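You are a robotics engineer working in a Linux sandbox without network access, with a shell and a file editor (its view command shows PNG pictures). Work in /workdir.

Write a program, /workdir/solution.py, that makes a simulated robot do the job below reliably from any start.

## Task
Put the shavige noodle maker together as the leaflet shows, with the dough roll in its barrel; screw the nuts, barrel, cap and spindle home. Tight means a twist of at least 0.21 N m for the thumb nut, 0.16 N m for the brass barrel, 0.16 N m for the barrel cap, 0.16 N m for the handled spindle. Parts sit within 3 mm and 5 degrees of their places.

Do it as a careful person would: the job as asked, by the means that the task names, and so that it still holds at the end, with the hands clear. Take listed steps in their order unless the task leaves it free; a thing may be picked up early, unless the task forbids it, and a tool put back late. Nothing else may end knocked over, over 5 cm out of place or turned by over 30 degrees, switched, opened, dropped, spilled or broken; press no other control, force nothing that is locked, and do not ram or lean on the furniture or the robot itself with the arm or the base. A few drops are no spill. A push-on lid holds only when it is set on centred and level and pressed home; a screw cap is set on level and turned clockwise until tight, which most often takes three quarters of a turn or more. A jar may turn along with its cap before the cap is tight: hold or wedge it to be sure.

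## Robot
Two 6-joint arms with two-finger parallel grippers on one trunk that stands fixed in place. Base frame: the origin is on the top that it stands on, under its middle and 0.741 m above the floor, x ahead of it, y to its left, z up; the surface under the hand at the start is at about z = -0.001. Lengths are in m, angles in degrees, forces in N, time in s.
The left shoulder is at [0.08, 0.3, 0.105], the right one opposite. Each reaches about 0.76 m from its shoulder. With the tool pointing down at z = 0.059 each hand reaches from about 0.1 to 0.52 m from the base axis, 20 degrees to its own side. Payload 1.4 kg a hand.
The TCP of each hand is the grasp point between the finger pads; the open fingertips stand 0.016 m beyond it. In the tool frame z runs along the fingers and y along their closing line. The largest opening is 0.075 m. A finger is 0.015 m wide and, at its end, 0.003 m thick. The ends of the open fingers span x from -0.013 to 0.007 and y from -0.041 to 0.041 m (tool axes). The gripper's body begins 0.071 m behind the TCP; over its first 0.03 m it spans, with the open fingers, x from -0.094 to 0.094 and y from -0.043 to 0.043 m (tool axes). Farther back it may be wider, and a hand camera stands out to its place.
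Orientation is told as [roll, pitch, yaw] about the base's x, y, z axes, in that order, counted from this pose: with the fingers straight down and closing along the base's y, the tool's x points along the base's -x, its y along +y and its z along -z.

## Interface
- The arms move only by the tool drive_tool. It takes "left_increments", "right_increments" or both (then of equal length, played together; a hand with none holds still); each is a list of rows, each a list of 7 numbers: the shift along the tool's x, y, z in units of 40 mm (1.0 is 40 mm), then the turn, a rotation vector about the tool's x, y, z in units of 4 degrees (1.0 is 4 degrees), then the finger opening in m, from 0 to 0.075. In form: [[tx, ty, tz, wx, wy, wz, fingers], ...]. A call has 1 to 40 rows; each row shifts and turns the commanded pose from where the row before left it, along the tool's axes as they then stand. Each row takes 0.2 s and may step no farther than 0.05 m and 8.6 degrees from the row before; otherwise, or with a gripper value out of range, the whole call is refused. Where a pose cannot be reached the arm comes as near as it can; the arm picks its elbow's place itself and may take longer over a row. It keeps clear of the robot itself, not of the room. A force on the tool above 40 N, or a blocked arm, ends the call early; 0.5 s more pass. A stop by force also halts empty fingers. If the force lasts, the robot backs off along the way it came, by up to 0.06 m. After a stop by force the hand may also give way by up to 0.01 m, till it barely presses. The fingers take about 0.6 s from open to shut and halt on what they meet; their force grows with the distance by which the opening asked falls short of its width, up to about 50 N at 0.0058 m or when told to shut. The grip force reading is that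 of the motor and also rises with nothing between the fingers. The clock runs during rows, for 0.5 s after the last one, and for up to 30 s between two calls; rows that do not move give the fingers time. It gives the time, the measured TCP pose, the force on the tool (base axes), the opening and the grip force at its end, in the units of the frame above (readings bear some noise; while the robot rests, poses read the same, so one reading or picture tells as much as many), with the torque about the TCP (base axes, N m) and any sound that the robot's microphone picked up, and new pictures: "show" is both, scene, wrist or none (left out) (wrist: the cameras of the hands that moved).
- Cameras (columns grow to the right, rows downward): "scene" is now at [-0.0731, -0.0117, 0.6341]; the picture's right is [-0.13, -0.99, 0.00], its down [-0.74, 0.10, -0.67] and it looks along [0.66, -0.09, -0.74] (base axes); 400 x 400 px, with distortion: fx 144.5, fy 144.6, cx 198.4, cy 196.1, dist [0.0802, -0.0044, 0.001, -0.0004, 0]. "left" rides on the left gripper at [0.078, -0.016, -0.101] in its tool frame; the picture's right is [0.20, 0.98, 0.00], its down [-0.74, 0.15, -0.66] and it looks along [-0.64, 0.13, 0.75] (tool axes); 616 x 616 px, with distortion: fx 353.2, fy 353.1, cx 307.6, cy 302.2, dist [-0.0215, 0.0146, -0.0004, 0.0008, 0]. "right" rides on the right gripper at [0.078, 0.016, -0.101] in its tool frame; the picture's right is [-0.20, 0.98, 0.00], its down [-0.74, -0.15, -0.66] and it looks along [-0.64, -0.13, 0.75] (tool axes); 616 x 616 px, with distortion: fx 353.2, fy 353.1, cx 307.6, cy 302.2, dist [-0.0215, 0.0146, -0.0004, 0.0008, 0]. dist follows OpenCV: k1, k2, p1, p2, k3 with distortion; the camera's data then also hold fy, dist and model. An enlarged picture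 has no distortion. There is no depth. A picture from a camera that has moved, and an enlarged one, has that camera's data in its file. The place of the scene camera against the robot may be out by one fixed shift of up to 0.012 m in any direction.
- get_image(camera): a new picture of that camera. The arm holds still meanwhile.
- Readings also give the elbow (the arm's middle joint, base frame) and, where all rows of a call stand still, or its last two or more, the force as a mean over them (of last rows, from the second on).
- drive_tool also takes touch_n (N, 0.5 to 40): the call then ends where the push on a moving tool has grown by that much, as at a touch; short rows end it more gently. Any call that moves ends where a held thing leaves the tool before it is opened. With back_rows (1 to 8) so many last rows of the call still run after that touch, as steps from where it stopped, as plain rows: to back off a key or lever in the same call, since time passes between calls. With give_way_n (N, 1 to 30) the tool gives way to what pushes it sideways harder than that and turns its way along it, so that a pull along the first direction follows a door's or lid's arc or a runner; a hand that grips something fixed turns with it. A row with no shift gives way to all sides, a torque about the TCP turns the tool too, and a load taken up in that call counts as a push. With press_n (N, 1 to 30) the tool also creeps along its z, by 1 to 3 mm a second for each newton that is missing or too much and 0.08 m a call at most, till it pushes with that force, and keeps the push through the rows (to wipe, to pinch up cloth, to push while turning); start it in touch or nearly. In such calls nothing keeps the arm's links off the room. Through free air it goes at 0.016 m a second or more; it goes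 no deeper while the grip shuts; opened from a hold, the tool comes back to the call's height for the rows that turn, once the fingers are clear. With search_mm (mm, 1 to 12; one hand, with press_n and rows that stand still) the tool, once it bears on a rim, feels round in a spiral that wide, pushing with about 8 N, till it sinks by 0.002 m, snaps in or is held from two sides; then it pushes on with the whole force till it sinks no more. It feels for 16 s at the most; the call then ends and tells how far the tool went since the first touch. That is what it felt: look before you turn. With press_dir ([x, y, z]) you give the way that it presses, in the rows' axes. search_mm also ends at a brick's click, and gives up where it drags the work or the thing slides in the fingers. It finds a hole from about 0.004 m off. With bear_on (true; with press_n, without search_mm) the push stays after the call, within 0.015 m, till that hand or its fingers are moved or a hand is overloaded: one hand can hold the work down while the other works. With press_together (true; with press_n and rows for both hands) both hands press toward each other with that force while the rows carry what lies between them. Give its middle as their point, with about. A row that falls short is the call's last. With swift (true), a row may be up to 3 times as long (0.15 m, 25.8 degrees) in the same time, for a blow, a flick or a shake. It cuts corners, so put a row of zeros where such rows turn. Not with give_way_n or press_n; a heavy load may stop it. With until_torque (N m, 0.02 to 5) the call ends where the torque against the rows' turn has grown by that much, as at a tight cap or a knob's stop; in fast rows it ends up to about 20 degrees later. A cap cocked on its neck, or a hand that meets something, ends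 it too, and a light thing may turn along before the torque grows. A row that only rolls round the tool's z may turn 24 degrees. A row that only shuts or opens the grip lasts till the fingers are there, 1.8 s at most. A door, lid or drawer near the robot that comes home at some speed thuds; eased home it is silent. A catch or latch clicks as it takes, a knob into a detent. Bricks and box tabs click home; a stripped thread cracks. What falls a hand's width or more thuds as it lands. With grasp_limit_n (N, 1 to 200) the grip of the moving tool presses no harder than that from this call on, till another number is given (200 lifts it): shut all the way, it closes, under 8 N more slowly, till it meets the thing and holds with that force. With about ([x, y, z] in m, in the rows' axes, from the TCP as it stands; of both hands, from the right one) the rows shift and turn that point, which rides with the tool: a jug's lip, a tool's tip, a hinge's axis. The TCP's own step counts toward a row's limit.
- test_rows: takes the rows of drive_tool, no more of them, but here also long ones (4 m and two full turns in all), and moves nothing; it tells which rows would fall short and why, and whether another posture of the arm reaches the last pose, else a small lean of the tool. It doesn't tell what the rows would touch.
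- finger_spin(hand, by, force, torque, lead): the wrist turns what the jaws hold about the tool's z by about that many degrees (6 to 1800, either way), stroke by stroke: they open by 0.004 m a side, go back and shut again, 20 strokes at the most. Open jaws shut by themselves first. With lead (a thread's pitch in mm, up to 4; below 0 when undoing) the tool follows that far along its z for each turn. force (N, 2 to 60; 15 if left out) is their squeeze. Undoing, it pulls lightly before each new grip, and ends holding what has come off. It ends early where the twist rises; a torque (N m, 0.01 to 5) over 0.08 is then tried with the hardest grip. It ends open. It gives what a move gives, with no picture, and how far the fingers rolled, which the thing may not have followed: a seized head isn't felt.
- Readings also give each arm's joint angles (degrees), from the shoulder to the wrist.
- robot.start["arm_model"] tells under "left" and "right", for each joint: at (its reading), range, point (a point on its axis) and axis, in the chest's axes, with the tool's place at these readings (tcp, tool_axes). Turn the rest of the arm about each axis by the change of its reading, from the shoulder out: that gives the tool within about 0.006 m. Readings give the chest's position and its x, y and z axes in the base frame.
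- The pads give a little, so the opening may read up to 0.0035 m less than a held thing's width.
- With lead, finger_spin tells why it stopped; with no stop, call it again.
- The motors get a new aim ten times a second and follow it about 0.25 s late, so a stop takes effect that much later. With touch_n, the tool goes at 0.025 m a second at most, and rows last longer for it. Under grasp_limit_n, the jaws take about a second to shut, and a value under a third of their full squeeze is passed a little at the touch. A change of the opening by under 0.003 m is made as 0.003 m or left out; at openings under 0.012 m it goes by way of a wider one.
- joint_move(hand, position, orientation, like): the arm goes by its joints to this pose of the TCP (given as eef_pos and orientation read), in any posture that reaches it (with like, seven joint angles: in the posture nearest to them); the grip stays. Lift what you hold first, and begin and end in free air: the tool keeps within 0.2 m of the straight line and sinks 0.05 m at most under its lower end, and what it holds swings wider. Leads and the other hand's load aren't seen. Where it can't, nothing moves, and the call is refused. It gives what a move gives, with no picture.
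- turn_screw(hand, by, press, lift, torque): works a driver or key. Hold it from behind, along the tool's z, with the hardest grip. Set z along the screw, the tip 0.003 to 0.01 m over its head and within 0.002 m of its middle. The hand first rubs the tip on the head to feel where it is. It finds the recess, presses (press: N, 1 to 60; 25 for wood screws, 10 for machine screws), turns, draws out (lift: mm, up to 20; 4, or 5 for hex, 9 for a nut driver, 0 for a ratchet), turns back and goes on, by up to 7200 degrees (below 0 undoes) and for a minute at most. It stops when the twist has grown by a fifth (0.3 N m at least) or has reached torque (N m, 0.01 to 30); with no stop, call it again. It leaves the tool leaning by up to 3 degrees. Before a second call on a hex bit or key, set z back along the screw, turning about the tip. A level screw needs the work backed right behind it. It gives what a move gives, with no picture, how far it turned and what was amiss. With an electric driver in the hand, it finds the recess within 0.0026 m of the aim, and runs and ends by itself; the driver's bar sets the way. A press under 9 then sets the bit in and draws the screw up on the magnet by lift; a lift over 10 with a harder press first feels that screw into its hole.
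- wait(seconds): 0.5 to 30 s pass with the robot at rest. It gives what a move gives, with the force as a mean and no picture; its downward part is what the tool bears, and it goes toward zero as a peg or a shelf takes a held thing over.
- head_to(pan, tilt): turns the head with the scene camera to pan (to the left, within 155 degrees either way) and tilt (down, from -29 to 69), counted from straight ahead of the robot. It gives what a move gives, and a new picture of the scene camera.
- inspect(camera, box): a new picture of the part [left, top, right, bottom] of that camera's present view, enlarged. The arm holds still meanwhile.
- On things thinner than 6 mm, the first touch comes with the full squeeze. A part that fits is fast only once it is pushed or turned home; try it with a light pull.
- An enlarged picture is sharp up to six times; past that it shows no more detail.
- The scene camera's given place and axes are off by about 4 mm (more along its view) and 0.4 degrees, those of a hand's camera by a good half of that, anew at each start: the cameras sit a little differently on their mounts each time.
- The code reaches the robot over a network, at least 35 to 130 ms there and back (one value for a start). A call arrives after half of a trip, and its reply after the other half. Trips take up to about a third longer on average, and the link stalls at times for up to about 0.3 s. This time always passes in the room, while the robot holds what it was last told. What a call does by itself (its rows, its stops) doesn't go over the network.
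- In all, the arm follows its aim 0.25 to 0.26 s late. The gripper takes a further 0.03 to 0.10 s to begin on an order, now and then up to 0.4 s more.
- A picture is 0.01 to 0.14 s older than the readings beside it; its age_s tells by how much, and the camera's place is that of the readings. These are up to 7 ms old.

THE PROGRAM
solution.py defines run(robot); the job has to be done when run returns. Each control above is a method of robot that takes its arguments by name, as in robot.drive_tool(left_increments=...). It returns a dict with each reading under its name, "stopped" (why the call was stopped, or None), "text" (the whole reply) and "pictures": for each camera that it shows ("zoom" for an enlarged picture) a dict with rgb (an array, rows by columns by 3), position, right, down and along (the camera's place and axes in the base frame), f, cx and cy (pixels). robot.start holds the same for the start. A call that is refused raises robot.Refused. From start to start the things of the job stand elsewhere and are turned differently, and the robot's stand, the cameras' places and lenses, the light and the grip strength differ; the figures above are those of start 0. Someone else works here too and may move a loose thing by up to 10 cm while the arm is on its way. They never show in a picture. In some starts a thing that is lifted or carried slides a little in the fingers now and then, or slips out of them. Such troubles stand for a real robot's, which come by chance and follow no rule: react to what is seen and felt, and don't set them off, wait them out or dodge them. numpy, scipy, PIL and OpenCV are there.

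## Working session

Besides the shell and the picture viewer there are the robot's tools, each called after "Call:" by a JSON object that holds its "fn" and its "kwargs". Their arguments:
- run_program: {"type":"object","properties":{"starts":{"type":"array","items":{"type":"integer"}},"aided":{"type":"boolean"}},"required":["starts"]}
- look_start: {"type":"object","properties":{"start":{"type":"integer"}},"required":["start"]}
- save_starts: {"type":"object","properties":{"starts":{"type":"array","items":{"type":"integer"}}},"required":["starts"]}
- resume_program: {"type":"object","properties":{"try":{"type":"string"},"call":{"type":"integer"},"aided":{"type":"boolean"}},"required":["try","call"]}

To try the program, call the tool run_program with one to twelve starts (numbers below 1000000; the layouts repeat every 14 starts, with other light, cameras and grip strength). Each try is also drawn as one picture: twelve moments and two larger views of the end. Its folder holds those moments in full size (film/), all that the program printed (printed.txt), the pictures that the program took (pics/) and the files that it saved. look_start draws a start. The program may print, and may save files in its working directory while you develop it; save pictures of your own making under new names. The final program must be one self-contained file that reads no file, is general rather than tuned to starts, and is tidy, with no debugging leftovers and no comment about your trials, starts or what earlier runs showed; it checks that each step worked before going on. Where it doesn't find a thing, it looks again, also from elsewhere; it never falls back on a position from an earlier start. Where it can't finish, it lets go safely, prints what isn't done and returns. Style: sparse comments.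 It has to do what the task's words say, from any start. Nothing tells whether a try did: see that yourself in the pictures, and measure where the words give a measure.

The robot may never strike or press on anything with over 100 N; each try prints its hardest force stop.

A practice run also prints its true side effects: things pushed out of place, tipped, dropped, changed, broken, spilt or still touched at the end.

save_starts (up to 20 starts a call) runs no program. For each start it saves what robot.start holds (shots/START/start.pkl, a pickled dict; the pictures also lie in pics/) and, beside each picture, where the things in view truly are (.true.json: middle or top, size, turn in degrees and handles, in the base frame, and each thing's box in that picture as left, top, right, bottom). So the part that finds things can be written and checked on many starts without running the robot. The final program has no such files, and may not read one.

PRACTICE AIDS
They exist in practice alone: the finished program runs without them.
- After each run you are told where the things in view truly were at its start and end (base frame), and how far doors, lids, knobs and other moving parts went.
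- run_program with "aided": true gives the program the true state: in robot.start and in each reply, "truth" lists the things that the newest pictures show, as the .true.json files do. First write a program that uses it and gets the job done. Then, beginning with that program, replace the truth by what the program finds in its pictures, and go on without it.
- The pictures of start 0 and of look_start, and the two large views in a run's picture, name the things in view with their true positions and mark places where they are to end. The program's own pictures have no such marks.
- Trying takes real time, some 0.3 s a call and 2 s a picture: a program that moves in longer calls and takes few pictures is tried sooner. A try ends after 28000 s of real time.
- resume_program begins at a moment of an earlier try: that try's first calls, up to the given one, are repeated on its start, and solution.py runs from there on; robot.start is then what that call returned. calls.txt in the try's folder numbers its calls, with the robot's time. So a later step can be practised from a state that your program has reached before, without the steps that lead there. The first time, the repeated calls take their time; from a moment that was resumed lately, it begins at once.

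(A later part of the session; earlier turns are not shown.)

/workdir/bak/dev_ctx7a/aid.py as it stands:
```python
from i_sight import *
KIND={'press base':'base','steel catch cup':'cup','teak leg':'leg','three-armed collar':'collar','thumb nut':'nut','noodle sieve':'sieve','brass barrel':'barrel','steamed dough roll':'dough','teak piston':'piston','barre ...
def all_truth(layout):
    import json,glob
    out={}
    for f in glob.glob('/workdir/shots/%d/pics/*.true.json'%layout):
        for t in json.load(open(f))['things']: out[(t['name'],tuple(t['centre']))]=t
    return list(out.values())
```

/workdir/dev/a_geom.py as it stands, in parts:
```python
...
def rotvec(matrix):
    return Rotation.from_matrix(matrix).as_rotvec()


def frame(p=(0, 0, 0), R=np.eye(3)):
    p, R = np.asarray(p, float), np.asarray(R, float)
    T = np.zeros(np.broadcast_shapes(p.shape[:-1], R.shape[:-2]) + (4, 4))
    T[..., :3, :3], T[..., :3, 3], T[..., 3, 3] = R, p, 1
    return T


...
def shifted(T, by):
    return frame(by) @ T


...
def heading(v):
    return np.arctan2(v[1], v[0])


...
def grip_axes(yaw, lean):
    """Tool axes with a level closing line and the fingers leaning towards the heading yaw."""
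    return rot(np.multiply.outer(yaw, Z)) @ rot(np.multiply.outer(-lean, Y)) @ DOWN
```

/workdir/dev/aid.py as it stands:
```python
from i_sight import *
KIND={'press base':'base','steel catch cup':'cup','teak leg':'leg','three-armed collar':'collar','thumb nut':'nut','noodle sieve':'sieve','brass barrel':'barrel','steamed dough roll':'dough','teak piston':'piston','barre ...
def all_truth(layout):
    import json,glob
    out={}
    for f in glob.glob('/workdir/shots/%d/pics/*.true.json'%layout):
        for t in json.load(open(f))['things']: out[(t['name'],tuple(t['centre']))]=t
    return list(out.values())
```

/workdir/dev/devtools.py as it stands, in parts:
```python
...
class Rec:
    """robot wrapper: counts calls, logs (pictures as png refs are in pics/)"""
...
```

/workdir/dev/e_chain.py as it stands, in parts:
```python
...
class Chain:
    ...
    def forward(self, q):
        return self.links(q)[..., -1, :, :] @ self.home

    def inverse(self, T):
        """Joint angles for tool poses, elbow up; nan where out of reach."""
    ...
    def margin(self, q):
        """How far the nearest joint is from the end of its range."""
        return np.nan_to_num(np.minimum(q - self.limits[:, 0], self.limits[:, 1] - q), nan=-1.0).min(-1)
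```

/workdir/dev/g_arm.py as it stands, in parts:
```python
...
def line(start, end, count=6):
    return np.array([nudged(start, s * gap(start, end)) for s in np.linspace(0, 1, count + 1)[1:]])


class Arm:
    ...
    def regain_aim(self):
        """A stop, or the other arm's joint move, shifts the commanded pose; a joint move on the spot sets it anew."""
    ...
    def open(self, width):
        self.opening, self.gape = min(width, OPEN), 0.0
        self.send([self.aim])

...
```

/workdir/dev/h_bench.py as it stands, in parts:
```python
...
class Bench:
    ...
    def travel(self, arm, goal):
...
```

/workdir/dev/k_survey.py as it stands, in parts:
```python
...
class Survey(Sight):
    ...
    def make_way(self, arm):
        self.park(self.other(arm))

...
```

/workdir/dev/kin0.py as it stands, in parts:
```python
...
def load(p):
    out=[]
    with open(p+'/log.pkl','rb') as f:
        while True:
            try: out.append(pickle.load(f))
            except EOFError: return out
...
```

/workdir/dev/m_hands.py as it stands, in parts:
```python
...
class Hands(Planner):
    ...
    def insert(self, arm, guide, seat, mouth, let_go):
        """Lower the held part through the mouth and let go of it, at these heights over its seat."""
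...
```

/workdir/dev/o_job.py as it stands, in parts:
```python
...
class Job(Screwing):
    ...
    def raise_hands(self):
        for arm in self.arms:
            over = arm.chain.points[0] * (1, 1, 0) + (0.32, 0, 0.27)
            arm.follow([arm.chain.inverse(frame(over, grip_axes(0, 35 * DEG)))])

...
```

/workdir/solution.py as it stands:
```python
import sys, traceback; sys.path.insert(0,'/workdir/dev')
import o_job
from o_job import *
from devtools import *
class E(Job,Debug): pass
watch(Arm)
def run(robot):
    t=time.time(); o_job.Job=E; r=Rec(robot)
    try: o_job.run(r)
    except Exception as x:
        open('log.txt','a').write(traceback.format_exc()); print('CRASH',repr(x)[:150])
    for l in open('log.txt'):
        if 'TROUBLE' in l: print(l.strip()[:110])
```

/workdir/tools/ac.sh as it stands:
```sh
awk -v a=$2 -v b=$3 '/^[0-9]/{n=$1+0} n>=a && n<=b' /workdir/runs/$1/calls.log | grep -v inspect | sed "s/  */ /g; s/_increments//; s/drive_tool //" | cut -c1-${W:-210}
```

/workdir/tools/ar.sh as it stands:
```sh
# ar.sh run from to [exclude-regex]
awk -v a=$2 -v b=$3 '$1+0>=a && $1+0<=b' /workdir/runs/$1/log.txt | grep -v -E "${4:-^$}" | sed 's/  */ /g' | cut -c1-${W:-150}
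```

```bash
cd /workdir && sh tools/ar.sh 038_start6 556 600; W=330 sh tools/ac.sh 038_start6 556 600
```

```text
556 1198s target base score 0.75 seen 0.54 [-0.22 -1.04 0.69 -0.13 -0.17 -0.16]
556 1198s gauge nut score 0.85 seen 1.00 [-0.57 -0.13 0.89 0.14 0.57 0. ]
556 1198s height 0.85
556 1198s SAVE 7
556 1198s STEP 7 nut
556 1198s move nut goal 1 lean 30.0 27.0 cost 2.81 0.23 1.24 0.0
558 1208s arrived [ 3.24 -3.24 -1.49 -0.45 -0.63 -0.11] 
561 1220s arrived [ 1.07 1.47 2.15 0.06 -0.12 -0.24] 
562 1220s check nut score 0.72 seen 1.00 [-2.22 -1.66 0.4 -0.26 0.17 0. ]
563 1222s TROUBLE the right arm did not get where it was sent
563 1222s move nut goal 0 lean -22.5 27.0 cost 1.42 0.23 2.97 0.0
566 1236s arrived [ 0.23 1.25 -1.31 0.15 -0.15 -0.05] 
569 1247s arrived [ 1.3 -0.93 0.04 -0.75 0.37 0.08] 
570 1247s check nut score 0.83 seen 0.96 [ 0.55 1.93 0.98 0.02 -0.2 0. ]
571 1248s TROUBLE the left arm did not get where it was sent
571 1248s move nut goal 1 lean 30.0 27.0 cost 8.26 0.23 1.24 0.0
574 1260s arrived [ 0.73 0.26 -0.43 0.34 -0.14 0.26] 
577 1273s arrived [ 1.96 1.06 0.08 0.12 -0.08 -0.23] 
578 1273s check nut score 0.74 seen 1.00 [-0.7 -1.94 -1.25 -0.04 0.3 -0. ]
580 1274s check nut score 0.68 seen 1.00 [ 0.32 -0.35 -0.22 0.09 0.02 -0. ]
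580 1274s miss [ 1.22 -1.19 -25.22 -0.49 0.21 -0.08]
581 1276s miss [ 0.34 4.51 -6.05 -1.66 0.34 0.44]
582 1276s miss [ 0.43 -1.04 -24.98 -0.25 0.24 -0.2 ]
583 1277s miss [ 0.91 5.37 -8.82 -0.35 0.07 0.04]
584 1278s TROUBLE the fingers do not get around the nut
587 1288s TROUBLE the right arm did not get where it was sent
557 1200.3 joint_move {'hand': 'left', 'position': [0.27597931452404106, 0.018359033295547215, 0.13953579103511754], 'orientation': [-2.6318921716153523, 0.03177099215150133, -23.186721456898628], 'like': [48.4, 27.0, 0.0, 67.7, 84.1, 87.6, 25.2]} None 
558 1208.4 {'left': 37} None 
 lag [-0.22 -0. 0.86 -0.49 0.19 -0.34] [-2.38 -0.99 -3.71 -0.49 0.04 0.02] q [-128. 32. 36. 80. 89. -1.] F [-2.1 3.1 2.7]
559 1209.1 joint_move {'hand': 'right', 'position': [-0.2155990034898471, -0.6484988377210612, 0.2508008381180754], 'orientation': [1.7000000000000088, -30.50000000000001, -134.60000000000002], 'like': [-128.3, 31.1, 0.0, 36.5, 81.9, 91.5, 5.4]} None 
560 1217.8 {'right': 40} None 
561 1220.5 {'right': 11} None 
 lag [ 0.16 0.86 -0.73 -0.1 -0.29 -0.23] [-1.55 3.37 -2.5 0.03 0.15 0.5 ] q [ 83. 29. 82. 40. 76. -18.] F [ 0. -5.9 -1.8]
563 1222.1 {'right': 5} None right hand out of reach, approached as far as the arm can: row 3 (row 3: the arm would meet the robot's body; short by 0.007 m and 0.0 degrees)
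 lag [ 0.36 2.37 4.35 -6.14 0.46 0.31] [ -0.98 -0.75 -35.17 -0.67 -0.19 -0.15] q [ 83. 30. 85. 36. 77. -18.] F [ 0.6 -0.5 3.8]
564 1223.9 joint_move {'hand': 'right', 'position': [0.09049906200543809, 0.17480881134849294, 0.05088977216904225], 'orientation': [3.5999999999999988, -30.59999999999999, 103.1], 'like': [83.2, 30.3, 0.0, 85.3, 36.4, 76.6, -17.5]} None 
565 1232.6 {'right': 40} None 
566 1235.8 {'right': 13} None 
 lag [-0.31 0.23 0.44 0.26 0.41 0.33] [-1.86 2.94 -4.34 0.86 -0.43 -0.78] q [-128. 31. 36. 82. 91. 6.] F [ 1.7 1.6 -2.4]
567 1236.5 joint_move {'hand': 'left', 'position': [-0.21699981783057795, 0.658599750140346, 0.2468010209965768], 'orientation': [-0.999999999999976, -31.299999999999986, 127.40000000000002], 'like': [-128.1, 32.2, 0.0, 36.1, 80.5, 88.6, -0.6]} None 
568 1245.2 {'left': 40} None 
569 1246.7 {'left': 5} None 
 lag [-0.22 0.56 0.66 0.28 -0.74 -0.27] [-2.79 3.86 -1.3 1.15 1.21 0.3 ] q [ 72. 1. 125. 79. 87. 1.] F [-0.2 -0.9 1.2]
571 1248.4 {'left': 7} None left hand out of reach, approached as far as the arm can: row 3 (row 3: the arm would meet the robot's body; short by 0.011 m and 1.0 degrees)
 lag [ 0.23 7.92 8.38 -14.91 -0.48 0.37] [ -2.12 2.51 -61.26 1.24 0.72 0.32] q [ 71. -0. 125. 78. 87. 0.] F [ 0.1 -0.8 1.1]
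572 1250.2 joint_move {'hand': 'left', 'position': [0.09070027829309728, 0.18409934693011162, 0.07350200226462425], 'orientation': [-2.6999999999999913, 22.700000000000053, -70.8], 'like': [71.1, -0.6, 0.0, 125.4, 77.8, 87.1, 0.3]} None 
573 1258.9 {'left': 40} None 
574 1260.4 {'left': 4} None 
 lag [-0.2 0.19 0.59 -0.28 0.29 0.03] [-2.23 -0.89 -4.07 -0.55 -0.12 0.36] q [-128. 32. 36. 81. 89. -1.] F [ 7.6 -6.9 -8.6]
575 1261.2 joint_move {'hand': 'right', 'position': [-0.21469903089179168, -0.6510988616985347, 0.2522006978210514], 'orientation': [2.0000000000000027, -30.999999999999993, -134.6], 'like': [-128.1, 31.0, 0.0, 36.5, 81.4, 91.4, 5.6]} None 
576 1269.8 {'right': 40} None 
577 1272.7 {'right': 12} None 
 lag [ 0.03 0.83 -0.15 -0.64 -0.39 -0.34] [-0.67 2.88 -4.82 0.04 0.19 0.51] q [ 83. 29. 81. 42. 77. -18.] F [-0.8 -9.2 -1.4]
579 1274.4 {'right': 5} None right hand out of reach, approached as far as the arm can: row 3 (row 3: the arm would meet the robot's body; short by 0.003 m and 0.0 degrees)
 lag [-0.06 2.64 3.23 -4.68 -0.36 0.39] [ -0.1 -1.42 -32.58 -1.19 0.65 -0.26] q [ 83. 30. 86. 35. 77. -18.] F [-0.1 -0.4 2.1]
581 1275.7 {'right': 1} None 
 lag [ 0.11 0.9 3.29 -5.5 0.5 0.34] [ 1.08 2.34 -17.55 1.21 -0.42 -0.4 ] q [ 83. 29. 93. 28. 77. -17.] F [1.1 7.3 0.9]
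582 1276.5 {'right': 1} None 
 lag [-0.07 2.35 3.09 -4.4 -0.36 0. ] [ 0.19 -1.25 -29.96 -0.99 0.45 0.07] q [ 83. 30. 86. 35. 77. -18.] F [-1. -6. -1.2]
583 1277.2 {'right': 1} None 
 lag [ 0.1 0.48 3.84 -5.81 0.06 0.31] [ -0.21 1.72 -17.05 1.43 -0.09 -0.15] q [ 83. 30. 91. 31. 77. -18.] F [ 0.4 4.1 -0.8]
584 1278.0 {'right': 1} None right hand out of reach, approached as far as the arm can: row 1 (row 1: the arm would meet the robot's body; short by 0.019 m and 2.0 degrees)
 lag [-0.08 2.2 0.02 -6.11 -0.05 -0. ] [ 3.4 20.9 -8.67 3.86 -0.45 0.06] q [ 83. 30. 91. 31. 77. -18.] F [ 0.1 -0.2 -0.2]
585 1279.4 {'right': 4} None 
 lag [ 0.06 0.65 1.26 -5.12 -0.05 -0.07] [ 1.54 14.96 -5.54 3.19 -0.41 0.23] q [ 83. 26. 81. 47. 76. -18.] F [ 0.1 4.8 -2.7]
586 1286.7 {'right': 40} None right hand out of reach, approached as far as the arm can: row 33 (row 33: joint 4 at its end (1 is at the shoulder); short by 0.012 m and 2.0 degrees)
587 1287.9 {'right': 10} None right hand out of reach, approached as far as the arm can: row 2 (row 2: joint 4 at its end (1 is at the shoulder); short by 0.023 m and 3.0 degrees)
 lag [-68.35 -8.58 18.54 -6.83 3.87 8.93] [-510.32 51.14 -28.86 5.37 -1.96 -77.84] q [-60. 40. 18. 89. 88. -3.] F [ 0.4 -1. 2. ]
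588 1289.5 {'right': 5} None 
 lag [-0.16 1.38 -5.56 2.66 -0.31 -0.35] [-3.22 3.68 10.58 -1.35 -0.73 0.26] q [-60. 37. 15. 83. 88. -3.] F [ 0.1 1.4 -1.8]
589 1290.3 joint_move {'hand': 'right', 'position': [0.3022008378605868, -0.7084013574096771, 0.316499074149546], 'orientation': [-0.9999999999999855, -45.899999999999935, -55.79999999999999], 'like': [-59.7, 35.5, 0.0, 17.6, 81.1, 88.1, -2.8]} None 
```

```bash
cd /workdir && ls runs/038_start6/ runs/038_start6/film; ls runs/038_start6/dbg/*plan.jpg
```

```text
runs/038_start6/:
calls.log
calls.txt
dbg
film
film.png
log.txt
pics
printed.txt
solution.py
state_0.pkl
state_1.pkl
state_2.pkl
state_3.pkl
state_4.pkl
state_5.pkl
state_6.pkl
state_7.pkl

runs/038_start6/film:
00_0s.png
01_48s.png
02_81s.png
03_139s.png
04_230s.png
05_296s.png
06_424s.png
07_532s.png
08_744s.png
09_1020s.png
10_1134s.png
11_1290s.png
runs/038_start6/dbg/0039_plan.jpg
runs/038_start6/dbg/0085_plan.jpg
runs/038_start6/dbg/0087_plan.jpg
runs/038_start6/dbg/0091_plan.jpg
runs/038_start6/dbg/0095_plan.jpg
runs/038_start6/dbg/0097_plan.jpg
runs/038_start6/dbg/0099_plan.jpg
runs/038_start6/dbg/0103_plan.jpg
runs/038_start6/dbg/0107_plan.jpg
runs/038_start6/dbg/0111_plan.jpg
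runs/038_start6/dbg/0113_plan.jpg
runs/038_start6/dbg/0117_plan.jpg
runs/038_start6/dbg/0119_plan.jpg
runs/038_start6/dbg/0123_plan.jpg
runs/038_start6/dbg/0127_plan.jpg
runs/038_start6/dbg/0131_plan.jpg
runs/038_start6/dbg/0133_plan.jpg
runs/038_start6/dbg/0137_plan.jpg
runs/038_start6/dbg/0139_plan.jpg
runs/038_start6/dbg/0145_plan.jpg
runs/038_start6/dbg/0149_plan.jpg
runs/038_start6/dbg/0153_plan.jpg
runs/038_start6/dbg/0155_plan.jpg
runs/038_start6/dbg/0159_plan.jpg
runs/038_start6/dbg/0164_plan.jpg
runs/038_start6/dbg/0166_plan.jpg
runs/038_start6/dbg/0170_plan.jpg
runs/038_start6/dbg/0176_plan.jpg
runs/038_start6/dbg/0181_plan.jpg
runs/038_start6/dbg/0211_plan.jpg
runs/038_start6/dbg/0247_plan.jpg
runs/038_start6/dbg/0259_plan.jpg
runs/038_start6/dbg/0281_plan.jpg
```

View /workdir/runs/038_start6/film/11_1290s.png

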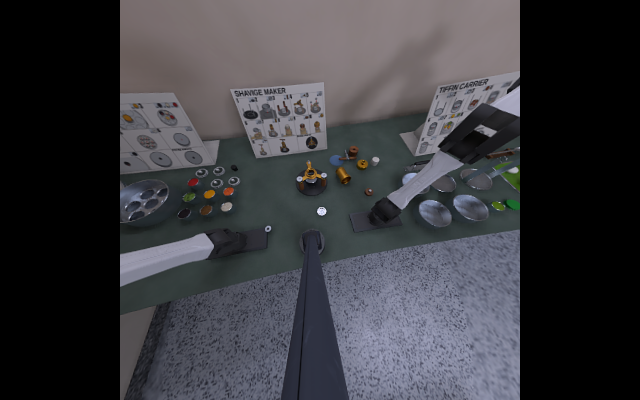

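View /workdir/runs/038_start6/dbg/0085_plan.jpg

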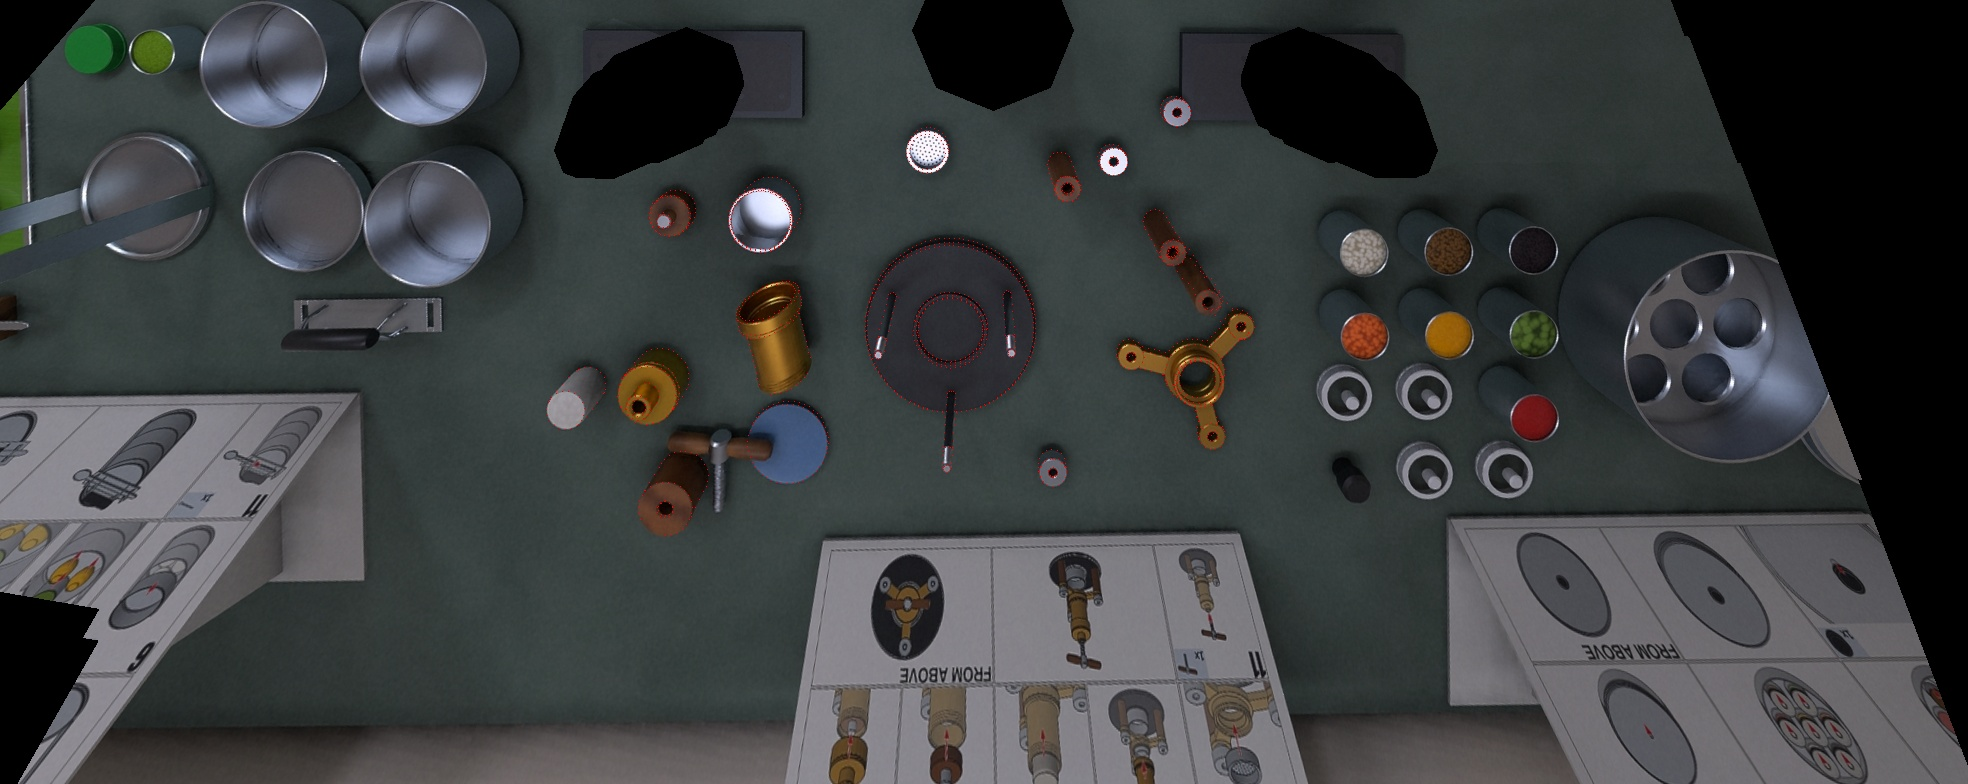

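```bash
cd /workdir && grep -n "TROUBLE\|STEP\|move \|found" runs/038_start9/log.txt | cut -c1-150 | tail -32; sh tools/ar.sh 038_start9 368 441 "target|held|arrived" | tail -50; grep -l test_rows dev/*.py runs/*/solution.py | head
```

```text
81:89 175s found cup 0.83 [ 147.45 -198.29    8.68] [-0.02  0.02  1.  ]
82:89 175s found dough 0.94 [ 236.88 -261.14   12.56] [-0.01  0.01  1.  ]
83:89 175s found sieve 0.88 [ 158.19 -345.16    1.41] [-0.01  0.01  1.  ]
84:89 175s found nut 0.93 [142.19 102.11   2.58] [-0.  0.  1.]
85:89 175s found nut 0.92 [260.05  51.29   2.82] [-0. -0.  1.]
86:89 175s found nut 0.91 [153.   -28.55   2.99] [-0. -0.  1.]
88:89 175s STEP 0 cup
89:89 175s move cup goal 1 lean -0.0 62.0 cost 0.14 0.15 0.4 0.0
116:110 212s STEP 1 leg
117:110 212s move leg goal 1 lean 15.0 24.0 cost 0.48 0.05 0.37 0.0
141:129 236s STEP 2 leg
142:129 236s move leg goal 0 lean 15.0 24.0 cost 0.33 0.05 0.73 0.0
178:157 274s STEP 3 leg
179:157 274s move leg goal 1 lean 15.0 24.0 cost 1.38 0.05 0.65 0.0
204:183 318s STEP 4 collar
205:183 318s move collar goal 0 lean 22.5 49.0 cost 0.94 0.39 1.25 0.0
243:217 363s STEP 5 nut
244:217 363s move nut goal 1 lean 7.5 27.0 cost 0.32 0.23 0.23 0.0
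292:291 525s STEP 6 nut
293:291 525s move nut goal 0 lean 15.0 27.0 cost 0.44 0.23 0.66 0.0
303:304 555s TROUBLE stopped in row 5 (left hand): the held thing left the tool; the commanded pose is now the measured one
311:349 608s found nut 0.77 [  66.96 -681.36    4.72] [ 0.58 -0.45  0.68]
312:349 608s move nut goal 1 lean 7.5 27.0 cost 0.66 0.23 0.5 0.0
352:408 750s TROUBLE the fingers lost the nut
372:441 827s STEP 7 nut
373:441 827s TROUBLE no hand can bring the nut to its place
374:441 827s TROUBLE no hand can bring the nut to its place
375:441 827s TROUBLE no hand can bring the nut to its place
376:441 827s TROUBLE no hand can bring the nut to its place
377:441 827s TROUBLE no hand can bring the nut to its place
378:441 827s TROUBLE no hand can bring the nut to its place
379:441 827s TROUBLE no hand can bring the nut to its place
368 639s lowered [ 0.95 0.51 -0.07 -0.01 -0.06 -0. ] [6.3 6. 4.3]
371 642s gauge nut score 0.76 seen 1.00 [-0.34 -0.22 0.63 -0.04 -0.01 -0. ]
371 642s off seat nut [-0.39 0.07 8.13] 0.04
371 642s height 7.5
371 642s wind nut left 0.0 -176.38 58.62
380 673s stroke 1925.0 26.8 [1.24 1.07 8.63] [-3.4 1.5 1.2] [-0.05 -0.05 0.09]
384 682s stroke 1690.35 27.0 [0.77 1. 9.05] [ 2.1 -8.8 3.1] [0.16 0.16 0.08]
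388 694s stroke 1455.83 26.3 [0.83 0.96 8.4 ] [ 0.5 -5.4 1.4] [ 0.03 -0.07 0.09]
392 705s stroke 1221.41 27.2 [0.85 1.18 7.81] [ 0.8 -0.9 -0.5] [-0.16 0.01 0.1 ]
396 716s stroke 986.99 26.3 [1.63 0.98 8.35] [ 0.6 -4.9 1.2] [-0.08 -0.08 0.05]
400 728s stroke 752.59 27.3 [0.52 1.02 8.52] [ 1.3 -6.6 1.3] [ 0.07 -0.01 0.11]
404 740s stroke 518.19 26.3 [-0.18 1.13 8.11] [-1.4 0.4 0.6] [-0.15 -0.08 0.09]
408 750s stroke 284.17 0.0 [-7.5 17.61 15.58] [-2. 0.2 3.1] [-0.01 0.11 0.05]
408 750s TROUBLE the fingers lost the nut
417 774s gauge nut score 0.84 seen 1.00 [-0.33 0.49 0.25 -0.05 -0.09 0. ]
417 774s off seat nut [-0.29 0.65 2.05] 0.13
417 774s height 2.05
417 774s wind nut left 0.0 -176.41 58.59
426 803s stroke 355.75 26.8 [ 1.96 1.06 10.27] [ 1.6 -6. 1.4] [-0.16 -0.15 0.08]
430 814s stroke 121.34 26.3 [ 1.37 1.1 10.64] [ 3.5 -7.8 3. ] [0.09 0.05 0.13]
438 825s strain nut 0.5 12.99
438 825s stroke 75.75 25.9 [-1.85 0.01 9.86] [-2.7 2.5 -0.2] [ 0.23 -0.01 0.51]
441 827s gauge nut score 0.74 seen 1.00 [ 0.13 -0.34 0.48 0.15 0.36 0. ]
441 827s height 0.75
441 827s SAVE 7
441 827s STEP 7 nut
441 827s TROUBLE no hand can bring the nut to its place
441 827s TROUBLE no hand can bring the nut to its place
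441 827s TROUBLE no hand can bring the nut to its place
441 827s TROUBLE no hand can bring the nut to its place
441 827s TROUBLE no hand can bring the nut to its place
441 827s TROUBLE no hand can bring the nut to its place
441 827s TROUBLE no hand can bring the nut to its place
runs/004_start0/solution.py
runs/008_start0/solution.py
runs/037_start7/solution.py
```

```bash
cd /workdir && cat runs/037_start7/solution.py | head -40; grep -h test_rows runs/037_start7/calls.log | cut -c1-500 | head -5; grep -h -i "would\|fall" runs/004_start0/printed.txt | head -8 | cut -c1-400; cat dev/fake.py dev/offl.py tools/dry.py
```

```text
import sys, traceback; sys.path.insert(0,'/workdir/dev')
from o_job import *
from devtools import *
class E(Job,Debug): pass
watch(Arm)
def run(robot):
    e=E.__new__(E); r=Rec(robot); e.restore(r,'../036_start7/state_6.pkl')
    orig=r.r.drive_tool
    class W:
        def __getattr__(s,n): return getattr(robot,n)
        def drive_tool(s,**k):
            if len(next(iter(k.values())))>30:
                t=robot.test_rows(**k); print('    TEST',t['text'][:400].replace('\n',' | '),file=r.f)
            x=orig(**k); print('    RD',x['right_eef_pos'],x['right_orientation'],x['right_joint angles'],file=r.f); return x
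    r.r=W()
    try: e.step(*STEPS[6])
    except Trouble as t: print(t)
    try: e.recover(); e.park(e.arms[1]); e.park(e.arms[1],-45)
    except Trouble as t: print(t)
E.insert=lambda *a: (_ for _ in ()).throw(Trouble('enough'))
{'stopped': None, 'text': 'right hand would fall short: row 1 (row 1: joint 4 at its end (1 is at the shoulder); short by 0.381 m and 0.0 degrees; no clear posture reaches the last pose from here)', 'right hand would fall short': 'row 1 (row 1: joint 4 at its end (1 is at the shoulder); short by 0.381 m and 0.0 degrees; no clear posture reaches the last pose from here)', 'truth': [{'name': 'steel 
"""Offline stand-in: kinematic robot without pictures."""
from i_sight import *
import pickle
class Fake:
    class Refused(Exception): pass
    def __init__(s,layout):
        s.start=pickle.load(open('/workdir/shots/%d/start.pkl'%layout,'rb')); s.state={k:v for k,v in s.start.items() if k.startswith(('left_','right_'))}; s.n=0; s.t=0; s.truth=[]
    def drive_tool(s,**k):
        s.n+=1
        for side in ('left','right'):
            rows=k.get(side+'_increments')
            if not rows: continue
            T=frame(s.state[side+'_eef_pos'],Rotation.from_euler('xyz',s.state[side+'_orientation'],degrees=True).as_matrix()@DOWN)
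            m=3 if k.get('swift') else 1
            for r in np.array(rows):
                assert norm(r[:3])*.04<=.05*m and norm(r[3:6])*4<=8.6*m and 0<=r[6]<=.075
                T=T@frame(r[:3]*.04,rot(r[3:6]*4*DEG))
            s.t+=.2*len(rows)+.6
            s.state[side+'_eef_pos']=T[:3,3]; s.state[side+'_orientation']=Rotation.from_matrix(T[:3,:3]@DOWN).as_euler('xyz',degrees=True); s.state[side+'_width']=r[6] if r[6] else getattr(s,'grip',0)
        return dict(s.state,stopped=None,text='')
    def joint_move(s,**k): return dict(s.state,stopped=None,text='')
import importlib, glob, os
globals().update(vars(importlib.import_module(sorted(os.path.basename(f)[:-3] for f in glob.glob('/workdir/dev/?_*.py'))[-1])))
from devtools import *
from fake import Fake
from aid import KIND, all_truth
def plan(l):
    d=glob.glob('/workdir/runs/03[01]_start%d'%l)[0]; f,c,p,v=pickle.load(open(d+'/over.pkl','rb')); P=Plan(p[:3,3],-.004); P.rgb=cv2.imread(d+'/over.png')[...,::-1].copy()
    P.valid=np.unpackbits(v).reshape(800,2000)>0
    return P.finish()
class Quiet:
    def log(s,*a): pass
    debug=debug_plan=save=log
def world(Cls,l):
    s=type('W',(Quiet,Cls),{})(Fake(l)); th,s.clutter,s.corner,s.table=pickle.load(open('/workdir/v/world%d.pkl'%l,'rb'))
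    s.things=[Thing(k,T) for k,T in th]; s.built=[t for t in s.things if t.kind=='base']
    s.base.pose=frame(s.base.pose[:3,3],rot(Z*heading(s.base.pose[:3,0])))
    d=glob.glob('/workdir/runs/03[01]_start%d'%l)[0]; f,c,p,v=pickle.load(open(d+'/over.pkl','rb')); s.plan=Plan(p[:3,3],-.004); s.plan.valid=np.unpackbits(v).reshape(800,2000)>0
    for a in s.arms: a.follow([np.array([-128,32,38,80,90,0])*DEG])
    return s
# dry run of the whole job on the kinematic stand-in with perfect vision
import sys,traceback; sys.path.insert(0,'/workdir/dev')
from offl import *
class F: pass
class Dry(Job):
    def look(s,*a): return None
    def match(s,t,view,prior,guesses=(),anchor=None,thorough=0):
        f=F(); f.pose=t.pose.copy(); f.score=f.seen=1.; return f
    def pick(s,arm,part,n): s.robot.grip=s.holds[part.kind].widths[n]-.001; super().pick(arm,part,n)
    def embrace(s,arc,*a): s.robot.grip=arc.band[2]*MM-.001; super().embrace(arc,*a)
    def tighten(s,arc,kind,pitch): arc.arm.shut(50); arc.sweep(arc.yaw-20*DEG,.7,pitch); arc.strain(.4); return True
Arm.FRICTION=Arm.PLAY=np.zeros(6)
for l in map(int,sys.argv[1:]):
    t0=time.time(); s=world(Dry,l); out=[]
    s.log=lambda *a: a[0]=='move' and (abs(a[5])>35 or a[2]=='stop') and out.append('%s%s %s l%d'%(a[1][:4],'*' if a[2]=='stop' else '','LR'[a[3]],a[5])) or a[0]=='wrench' and out.append(str(np.round(a[2:])))
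    for k,p in (('sieve',(.143,-.377)),('piston',(.138,-.402))):
        if s.missing([k]): s.things.append(Thing(k,frame((*p,s.table))))
    try:
        for st in STEPS: s.step(*st)
        s.clear_hands()
    except Exception: print(traceback.format_exc()[-900:])
    print(l,' | '.join(out),'cpu %.0fs sim %.0fs calls %d'%(time.time()-t0,s.robot.t,s.robot.n))
```

```bash
cd /workdir && cat > solution.py <<'EOF'
import sys, traceback, re; sys.path.insert(0,'/workdir/dev')
from o_job import *
from devtools import *
class E(Job,Debug): pass
def run(robot):
    e=E(Rec(robot)); e.raise_hands(); out=[]
    rng=np.random.default_rng(0)
    def probe(arm,T):
        cur=arm.chain.forward(arm.aim); up=shifted(T,Z*0.1)
        q=arm.chain.inverse(np.array([up,T]))
        if arm.chain.margin(q).min()<2*DEG: return
        P=np.concatenate([arm.chain.forward(np.linspace(arm.aim,q[0],8)),[T]])
        st=inv(P[:-1])@P[1:]
        rows=np.c_[st[:,:3,3]/.04,rotvec(st[:,:3,:3])/(4*DEG),np.full(len(st),.041)]
        t=robot.test_rows(**{arm.side+'_increments':rows.tolist()})['text'].split('\n')[0]
        out.append((arm.side,T,t)); return 1
    L,R=e.arms
    for arm,p,lean in ((R,(0.2,0.1,0.15),30),(L,(0.24,0.15,0.14),5)):
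        e.make_way(arm); arm.opening=.041
        e.travel(arm,arm.chain.inverse(frame(p,grip_axes(heading(p-arm.chain.points[0]),lean*DEG)))); arm.regain_aim()
        n=0; t=time.time()
        while n<500 and time.time()-t<250:
            p=np.array([rng.uniform(0.02,.22),rng.uniform(0.0,.22) if arm is R else rng.uniform(0.0,.3),0.01])
            yaw=heading(p-arm.chain.points[0])+(rng.uniform(-40,40) if n%2 else rng.uniform(-115,115))*DEG
            n+=probe(arm,frame(p,grip_axes(yaw,rng.uniform(-30,45)*DEG))) or 0
    pickle.dump(out,open('probe.pkl','wb')); print(len(out))
EOF
```

```text
(no output)
```

Call:
{"fn": "run_program", "kwargs": {"starts": [6]}}

```text
start 6: the program ran to its end; ended at 95 s after 1012 calls; force stops 0; side effects: none; picture: runs/039_start6/film.png
truly, at the start (base frame, m): steel catch cup middle [0.195, -0.223, 0.006], turned -37.0 degrees; teak leg middle [0.253, 0.198, 0.021], turned 39.0 degrees; teak leg middle [0.207, 0.166, 0.021], turned -175.0 degrees; teak leg middle [0.149, 0.069, 0.021], turned -129.0 degrees; three-armed collar middle [0.373, 0.209, 0.001], turned -74.0 degrees; noodle sieve middle [0.134, -0.064, -0.003], turned 77.0 degrees; steamed dough roll middle [0.376, -0.408, 0.009], turned 177.0 degrees; teak piston middle [0.198, -0.319, 0.004], turned -166.0 degrees; thumb nut middle [0.092, 0.182, -0.001], turned 137.0 degrees; thumb nut middle [0.451, 0.062, -0.001], turned -53.0 degrees; thumb nut middle [0.141, 0.12, -0.001], turned 67.0 degrees; brass barrel middle [0.309, -0.208, 0.019], turned 12.0 degrees; barrel cap middle [0.369, -0.335, 0.012], turned 101.0 degrees; handled spindle middle [0.458, -0.271, 0.0], turned -93.0 degrees; window cup lid middle [0.377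, 0.356, 0.001], turned 91.0 degrees; spindle holder middle [0.471, -0.312, 0.009], turned 91.0 degrees
truly, at the end (base frame, m): steel catch cup middle [0.195, -0.223, 0.006], turned -37.0 degrees; teak leg middle [0.253, 0.198, 0.021], turned 39.0 degrees; teak leg middle [0.207, 0.166, 0.021], turned -175.0 degrees; teak leg middle [0.149, 0.069, 0.021], turned -129.0 degrees; three-armed collar middle [0.373, 0.209, 0.001], turned -74.0 degrees; noodle sieve middle [0.134, -0.064, -0.003], turned 77.0 degrees; steamed dough roll middle [0.376, -0.408, 0.009], turned 177.0 degrees; teak piston middle [0.198, -0.319, 0.004], turned -166.0 degrees; thumb nut middle [0.092, 0.182, -0.001], turned 137.0 degrees; thumb nut middle [0.451, 0.062, -0.001], turned -53.0 degrees; thumb nut middle [0.141, 0.12, -0.001], turned 67.0 degrees; brass barrel middle [0.309, -0.208, 0.019], turned 12.0 degrees; barrel cap middle [0.369, -0.335, 0.012], turned 101.0 degrees; handled spindle middle [0.458, -0.271, 0.0], turned -93.0 degrees; urad dal cup middle [0.217, 0.353, 0.011], turned 91.0 degrees; press base middle [0.31, -0.04, 0.039], turned -89.0 degrees
1000
```

```bash
cd /workdir && cat > /tmp/p.py <<'EOF'
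import sys,re,collections; sys.path.insert(0,'/workdir/dev')
from offl import *
out=pickle.load(open('runs/039_start6/probe.pkl','rb'))
c=collections.Counter((s,re.sub(r'[0-9.]+ m and [0-9.]+','',t)[:150]) for s,T,t in out)
for k,v in c.most_common(14): print(v,k)
import matplotlib; matplotlib.use('Agg'); import matplotlib.pyplot as plt
EOF
python /tmp/p.py
```

```text
309 ('right', 'every row is in reach')
261 ('left', 'every row is in reach')
122 ('left', "left hand would fall short: row 8 (row 8: the arm would meet the robot's body; short by  degrees; no clear posture reaches the last pose from here; it")
97 ('right', "right hand would fall short: row 8 (row 8: the arm would meet the robot's body; short by  degrees; no clear posture reaches the last pose from here; i")
52 ('right', "right hand would fall short: row 8 (row 8: the arm would meet the robot's body; short by  degrees; no clear posture reaches the last pose from here)")
41 ('left', "left hand would fall short: row 8 (row 8: the arm would meet the robot's body; short by  degrees; no clear posture reaches the last pose from here)")
28 ('left', "left hand would fall short: row 7, 8 (row 7: the arm would meet the robot's body; short by  degrees; no clear posture reaches the last pose from here)")
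27 ('right', "right hand would fall short: row 7, 8 (row 7: the arm would meet the robot's body; short by  degrees; no clear posture reaches the last pose from here")
21 ('left', "left hand would fall short: row 7, 8 (row 7: the arm would meet the robot's body; short by  degrees; no clear posture reaches the last pose from here;")
20 ('left', "left hand would fall short: row 6, 7, 8 (row 6: the arm would meet the robot's body; short by  degrees; no clear posture reaches the last pose from he")
9 ('right', "right hand would fall short: row 6, 7, 8 (row 6: the arm would meet the robot's body; short by  degrees; no clear posture reaches the last pose from h")
5 ('left', "left hand would fall short: row 8 (row 8: the arm would meet the robot's body; short by  degrees; another posture of the arm reaches the last pose)")
4 ('right', "right hand would fall short: row 5, 6, 7, 8 (row 5: the arm would meet the robot's body; short by  degrees; no clear posture reaches the last pose fro")
2 ('left', "left hand would fall short: row 6, 7, 8 (row 6: the arm would meet the robot's body; short by  degrees; another posture of the arm reaches the last po")Traceback (most recent call last):
  File "/tmp/p.py", line 6, in <module>
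    import matplotlib; matplotlib.use('Agg'); import matplotlib.pyplot as plt
    ^^^^^^^^^^^^^^^^^
ModuleNotFoundError: No module named 'matplotlib'
```

```bash
cd /workdir && cat > /tmp/p.py <<'EOF'
import sys,re,collections; sys.path.insert(0,'/workdir/dev')
from offl import *
out=pickle.load(open('runs/039_start6/probe.pkl','rb'))
print([t for s,T,t in out if '; it' in t][:2])
ims=[]
for side in ('right','left'):
    im=np.full((720,960,3),255,np.uint8); P=lambda x,y:(int(y*3000)+20,int(x*3000)+20)
    cv2.rectangle(im,P(.044,.2),P(.116,.4),(200,200,200),-1); cv2.circle(im,P(0,0),186,(200,200,200),-1)
    for s,T,t in out:
        if s!=side: continue
        m=re.search(r'row 8 \(.*short by ([0-9.]+) m',t)
        v=0 if 'every' in t else float(m.group(1))*1000 if m else 99
        d=-T[:2,0]/norm(T[:2,0])*.005
        cv2.line(im,P(*T[:2,3]),P(*(T[:2,3]+d)),(255,0,0),1)
        if v: cv2.putText(im,'%d'%v,P(*T[:2,3]),0,.35,(0,0,255))
        else: cv2.circle(im,P(*T[:2,3]),3,(0,160,0),-1)
    ims.append(im)
cv2.imwrite('v/a.png',np.hstack(ims))
EOF
python /tmp/p.py
```

```text
["right hand would fall short: row 8 (row 8: the arm would meet the robot's body; short by 0.079 m and 0.0 degrees; no clear posture reaches the last pose from here; it does with the tool turned by [-12.0, 24.0, 14.0] degrees about the base axes)", "right hand would fall short: row 8 (row 8: the arm would meet the robot's body; short by 0.056 m and 0.0 degrees; no clear posture reaches the last pose from here; it does with the tool turned by [7.0, -9.0, -10.0] degrees about the base axes)"]
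```

View /workdir/v/a.png

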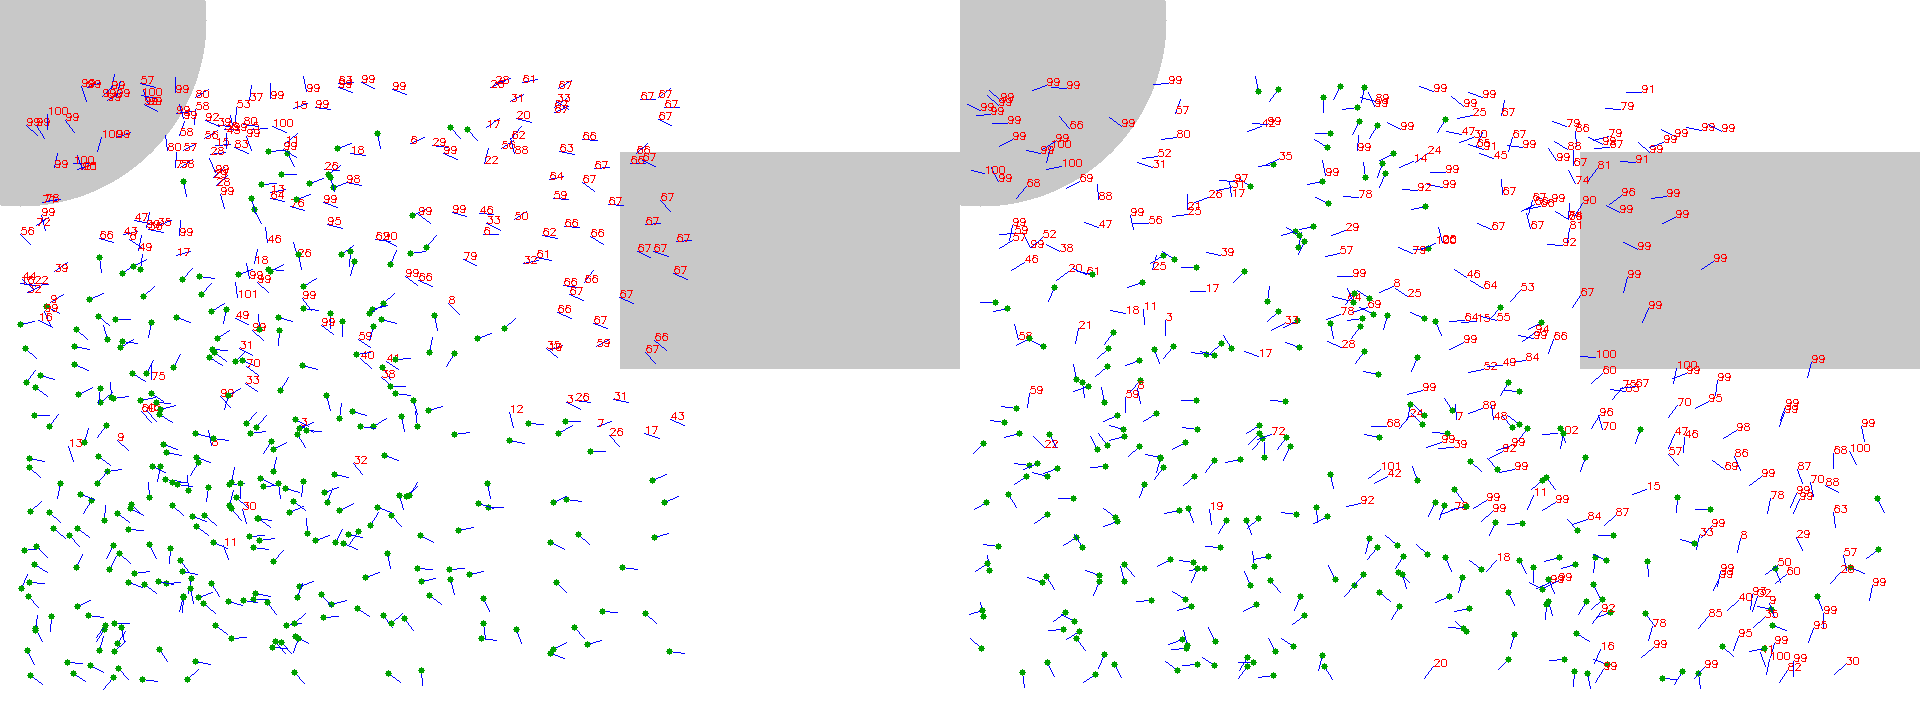

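```bash
cd /workdir && cat > /tmp/p.py <<'EOF'
import sys,re,collections; sys.path.insert(0,'/workdir/dev')
from offl import *
out=pickle.load(open('runs/039_start6/probe.pkl','rb'))
rows=[]
for s,T,t in out:
    m=re.search(r'short: row 8 \(.*short by ([0-9.]+) m',t)
    v=0 if 'every' in t else float(m.group(1))*1000 if m else 199
    if s=='right' and T[1,3]>.135 and T[0,3]<.155:
        rows.append([*T[:2,3]/MM,10+v,heading(np.cross(T[:3,1],Z))/DEG,np.arctan2(-T[2,0],-T[2,2])/DEG])
rows=np.array(rows); rows=rows[np.lexsort((rows[:,1],rows[:,0]//20))]
print('; '.join(' '.join('%d'%x for x in r) for r in rows))
EOF
python /tmp/p.py
```

```text
35 143 10 41 22; 36 149 10 41 33; 35 155 27 125 37; 22 156 36 112 18; 21 158 38 108 19; 27 163 41 117 42; 39 163 72 141 26; 32 165 30 75 21; 20 167 71 104 41; 29 178 77 126 26; 30 178 77 113 39; 27 178 43 56 19; 22 179 77 121 15; 39 187 76 86 17; 26 206 77 90 22; 33 212 77 65 35; 25 212 77 126 31; 29 214 77 89 33; 41 137 39 85 16; 44 141 209 65 31; 47 154 32 165 43; 42 160 66 126 42; 44 164 98 -163 -25; 53 176 74 101 41; 59 177 69 87 44; 43 179 73 79 21; 54 187 77 52 30; 49 191 77 92 41; 47 203 76 88 38; 44 205 76 134 31; 46 207 77 66 29; 75 135 10 138 20; 64 144 209 73 44; 79 147 89 63 40; 64 153 56 87 33; 71 154 16 89 20; 67 155 43 63 22; 66 164 60 122 24; 79 172 71 80 26; 71 174 72 78 39; 68 181 76 83 33; 72 190 76 55 42; 61 196 77 86 27; 77 205 77 63 28; 68 208 77 94 23; 77 211 77 72 30; 60 213 77 43 24; 73 218 77 94 36; 98 138 10 10 9; 94 142 18 46 33; 81 167 42 102 18; 97 179 76 67 22; 88 181 76 82 29; 91 183 77 66 21; 87 188 76 141 41; 92 199 77 68 28; 84 217 77 68 32; 110 136 10 166 23; 111 144 10 -31 -26; 106 152 10 108 19; 102 161 10 133 39; 109 175 45 49 16; 110 176 29 110 27; 101 191 77 71 36; 108 192 69 118 34; 110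 208 77 41 26; 106 211 76 48 42; 130 136 10 105 13; 138 144 10 97 19; 130 163 22 12 35; 134 169 10 86 44; 137 179 10 119 35; 133 181 10 88 30; 127 182 13 61 20; 126 185 36 80 17; 135 192 17 109 29; 138 196 36 42 31; 126 197 41 76 38; 137 208 27 73 21; 133 216 53 65 33; 154 155 10 10 39; 140 163 10 77 17; 143 190 10 91 34; 153 210 10 113 26
```

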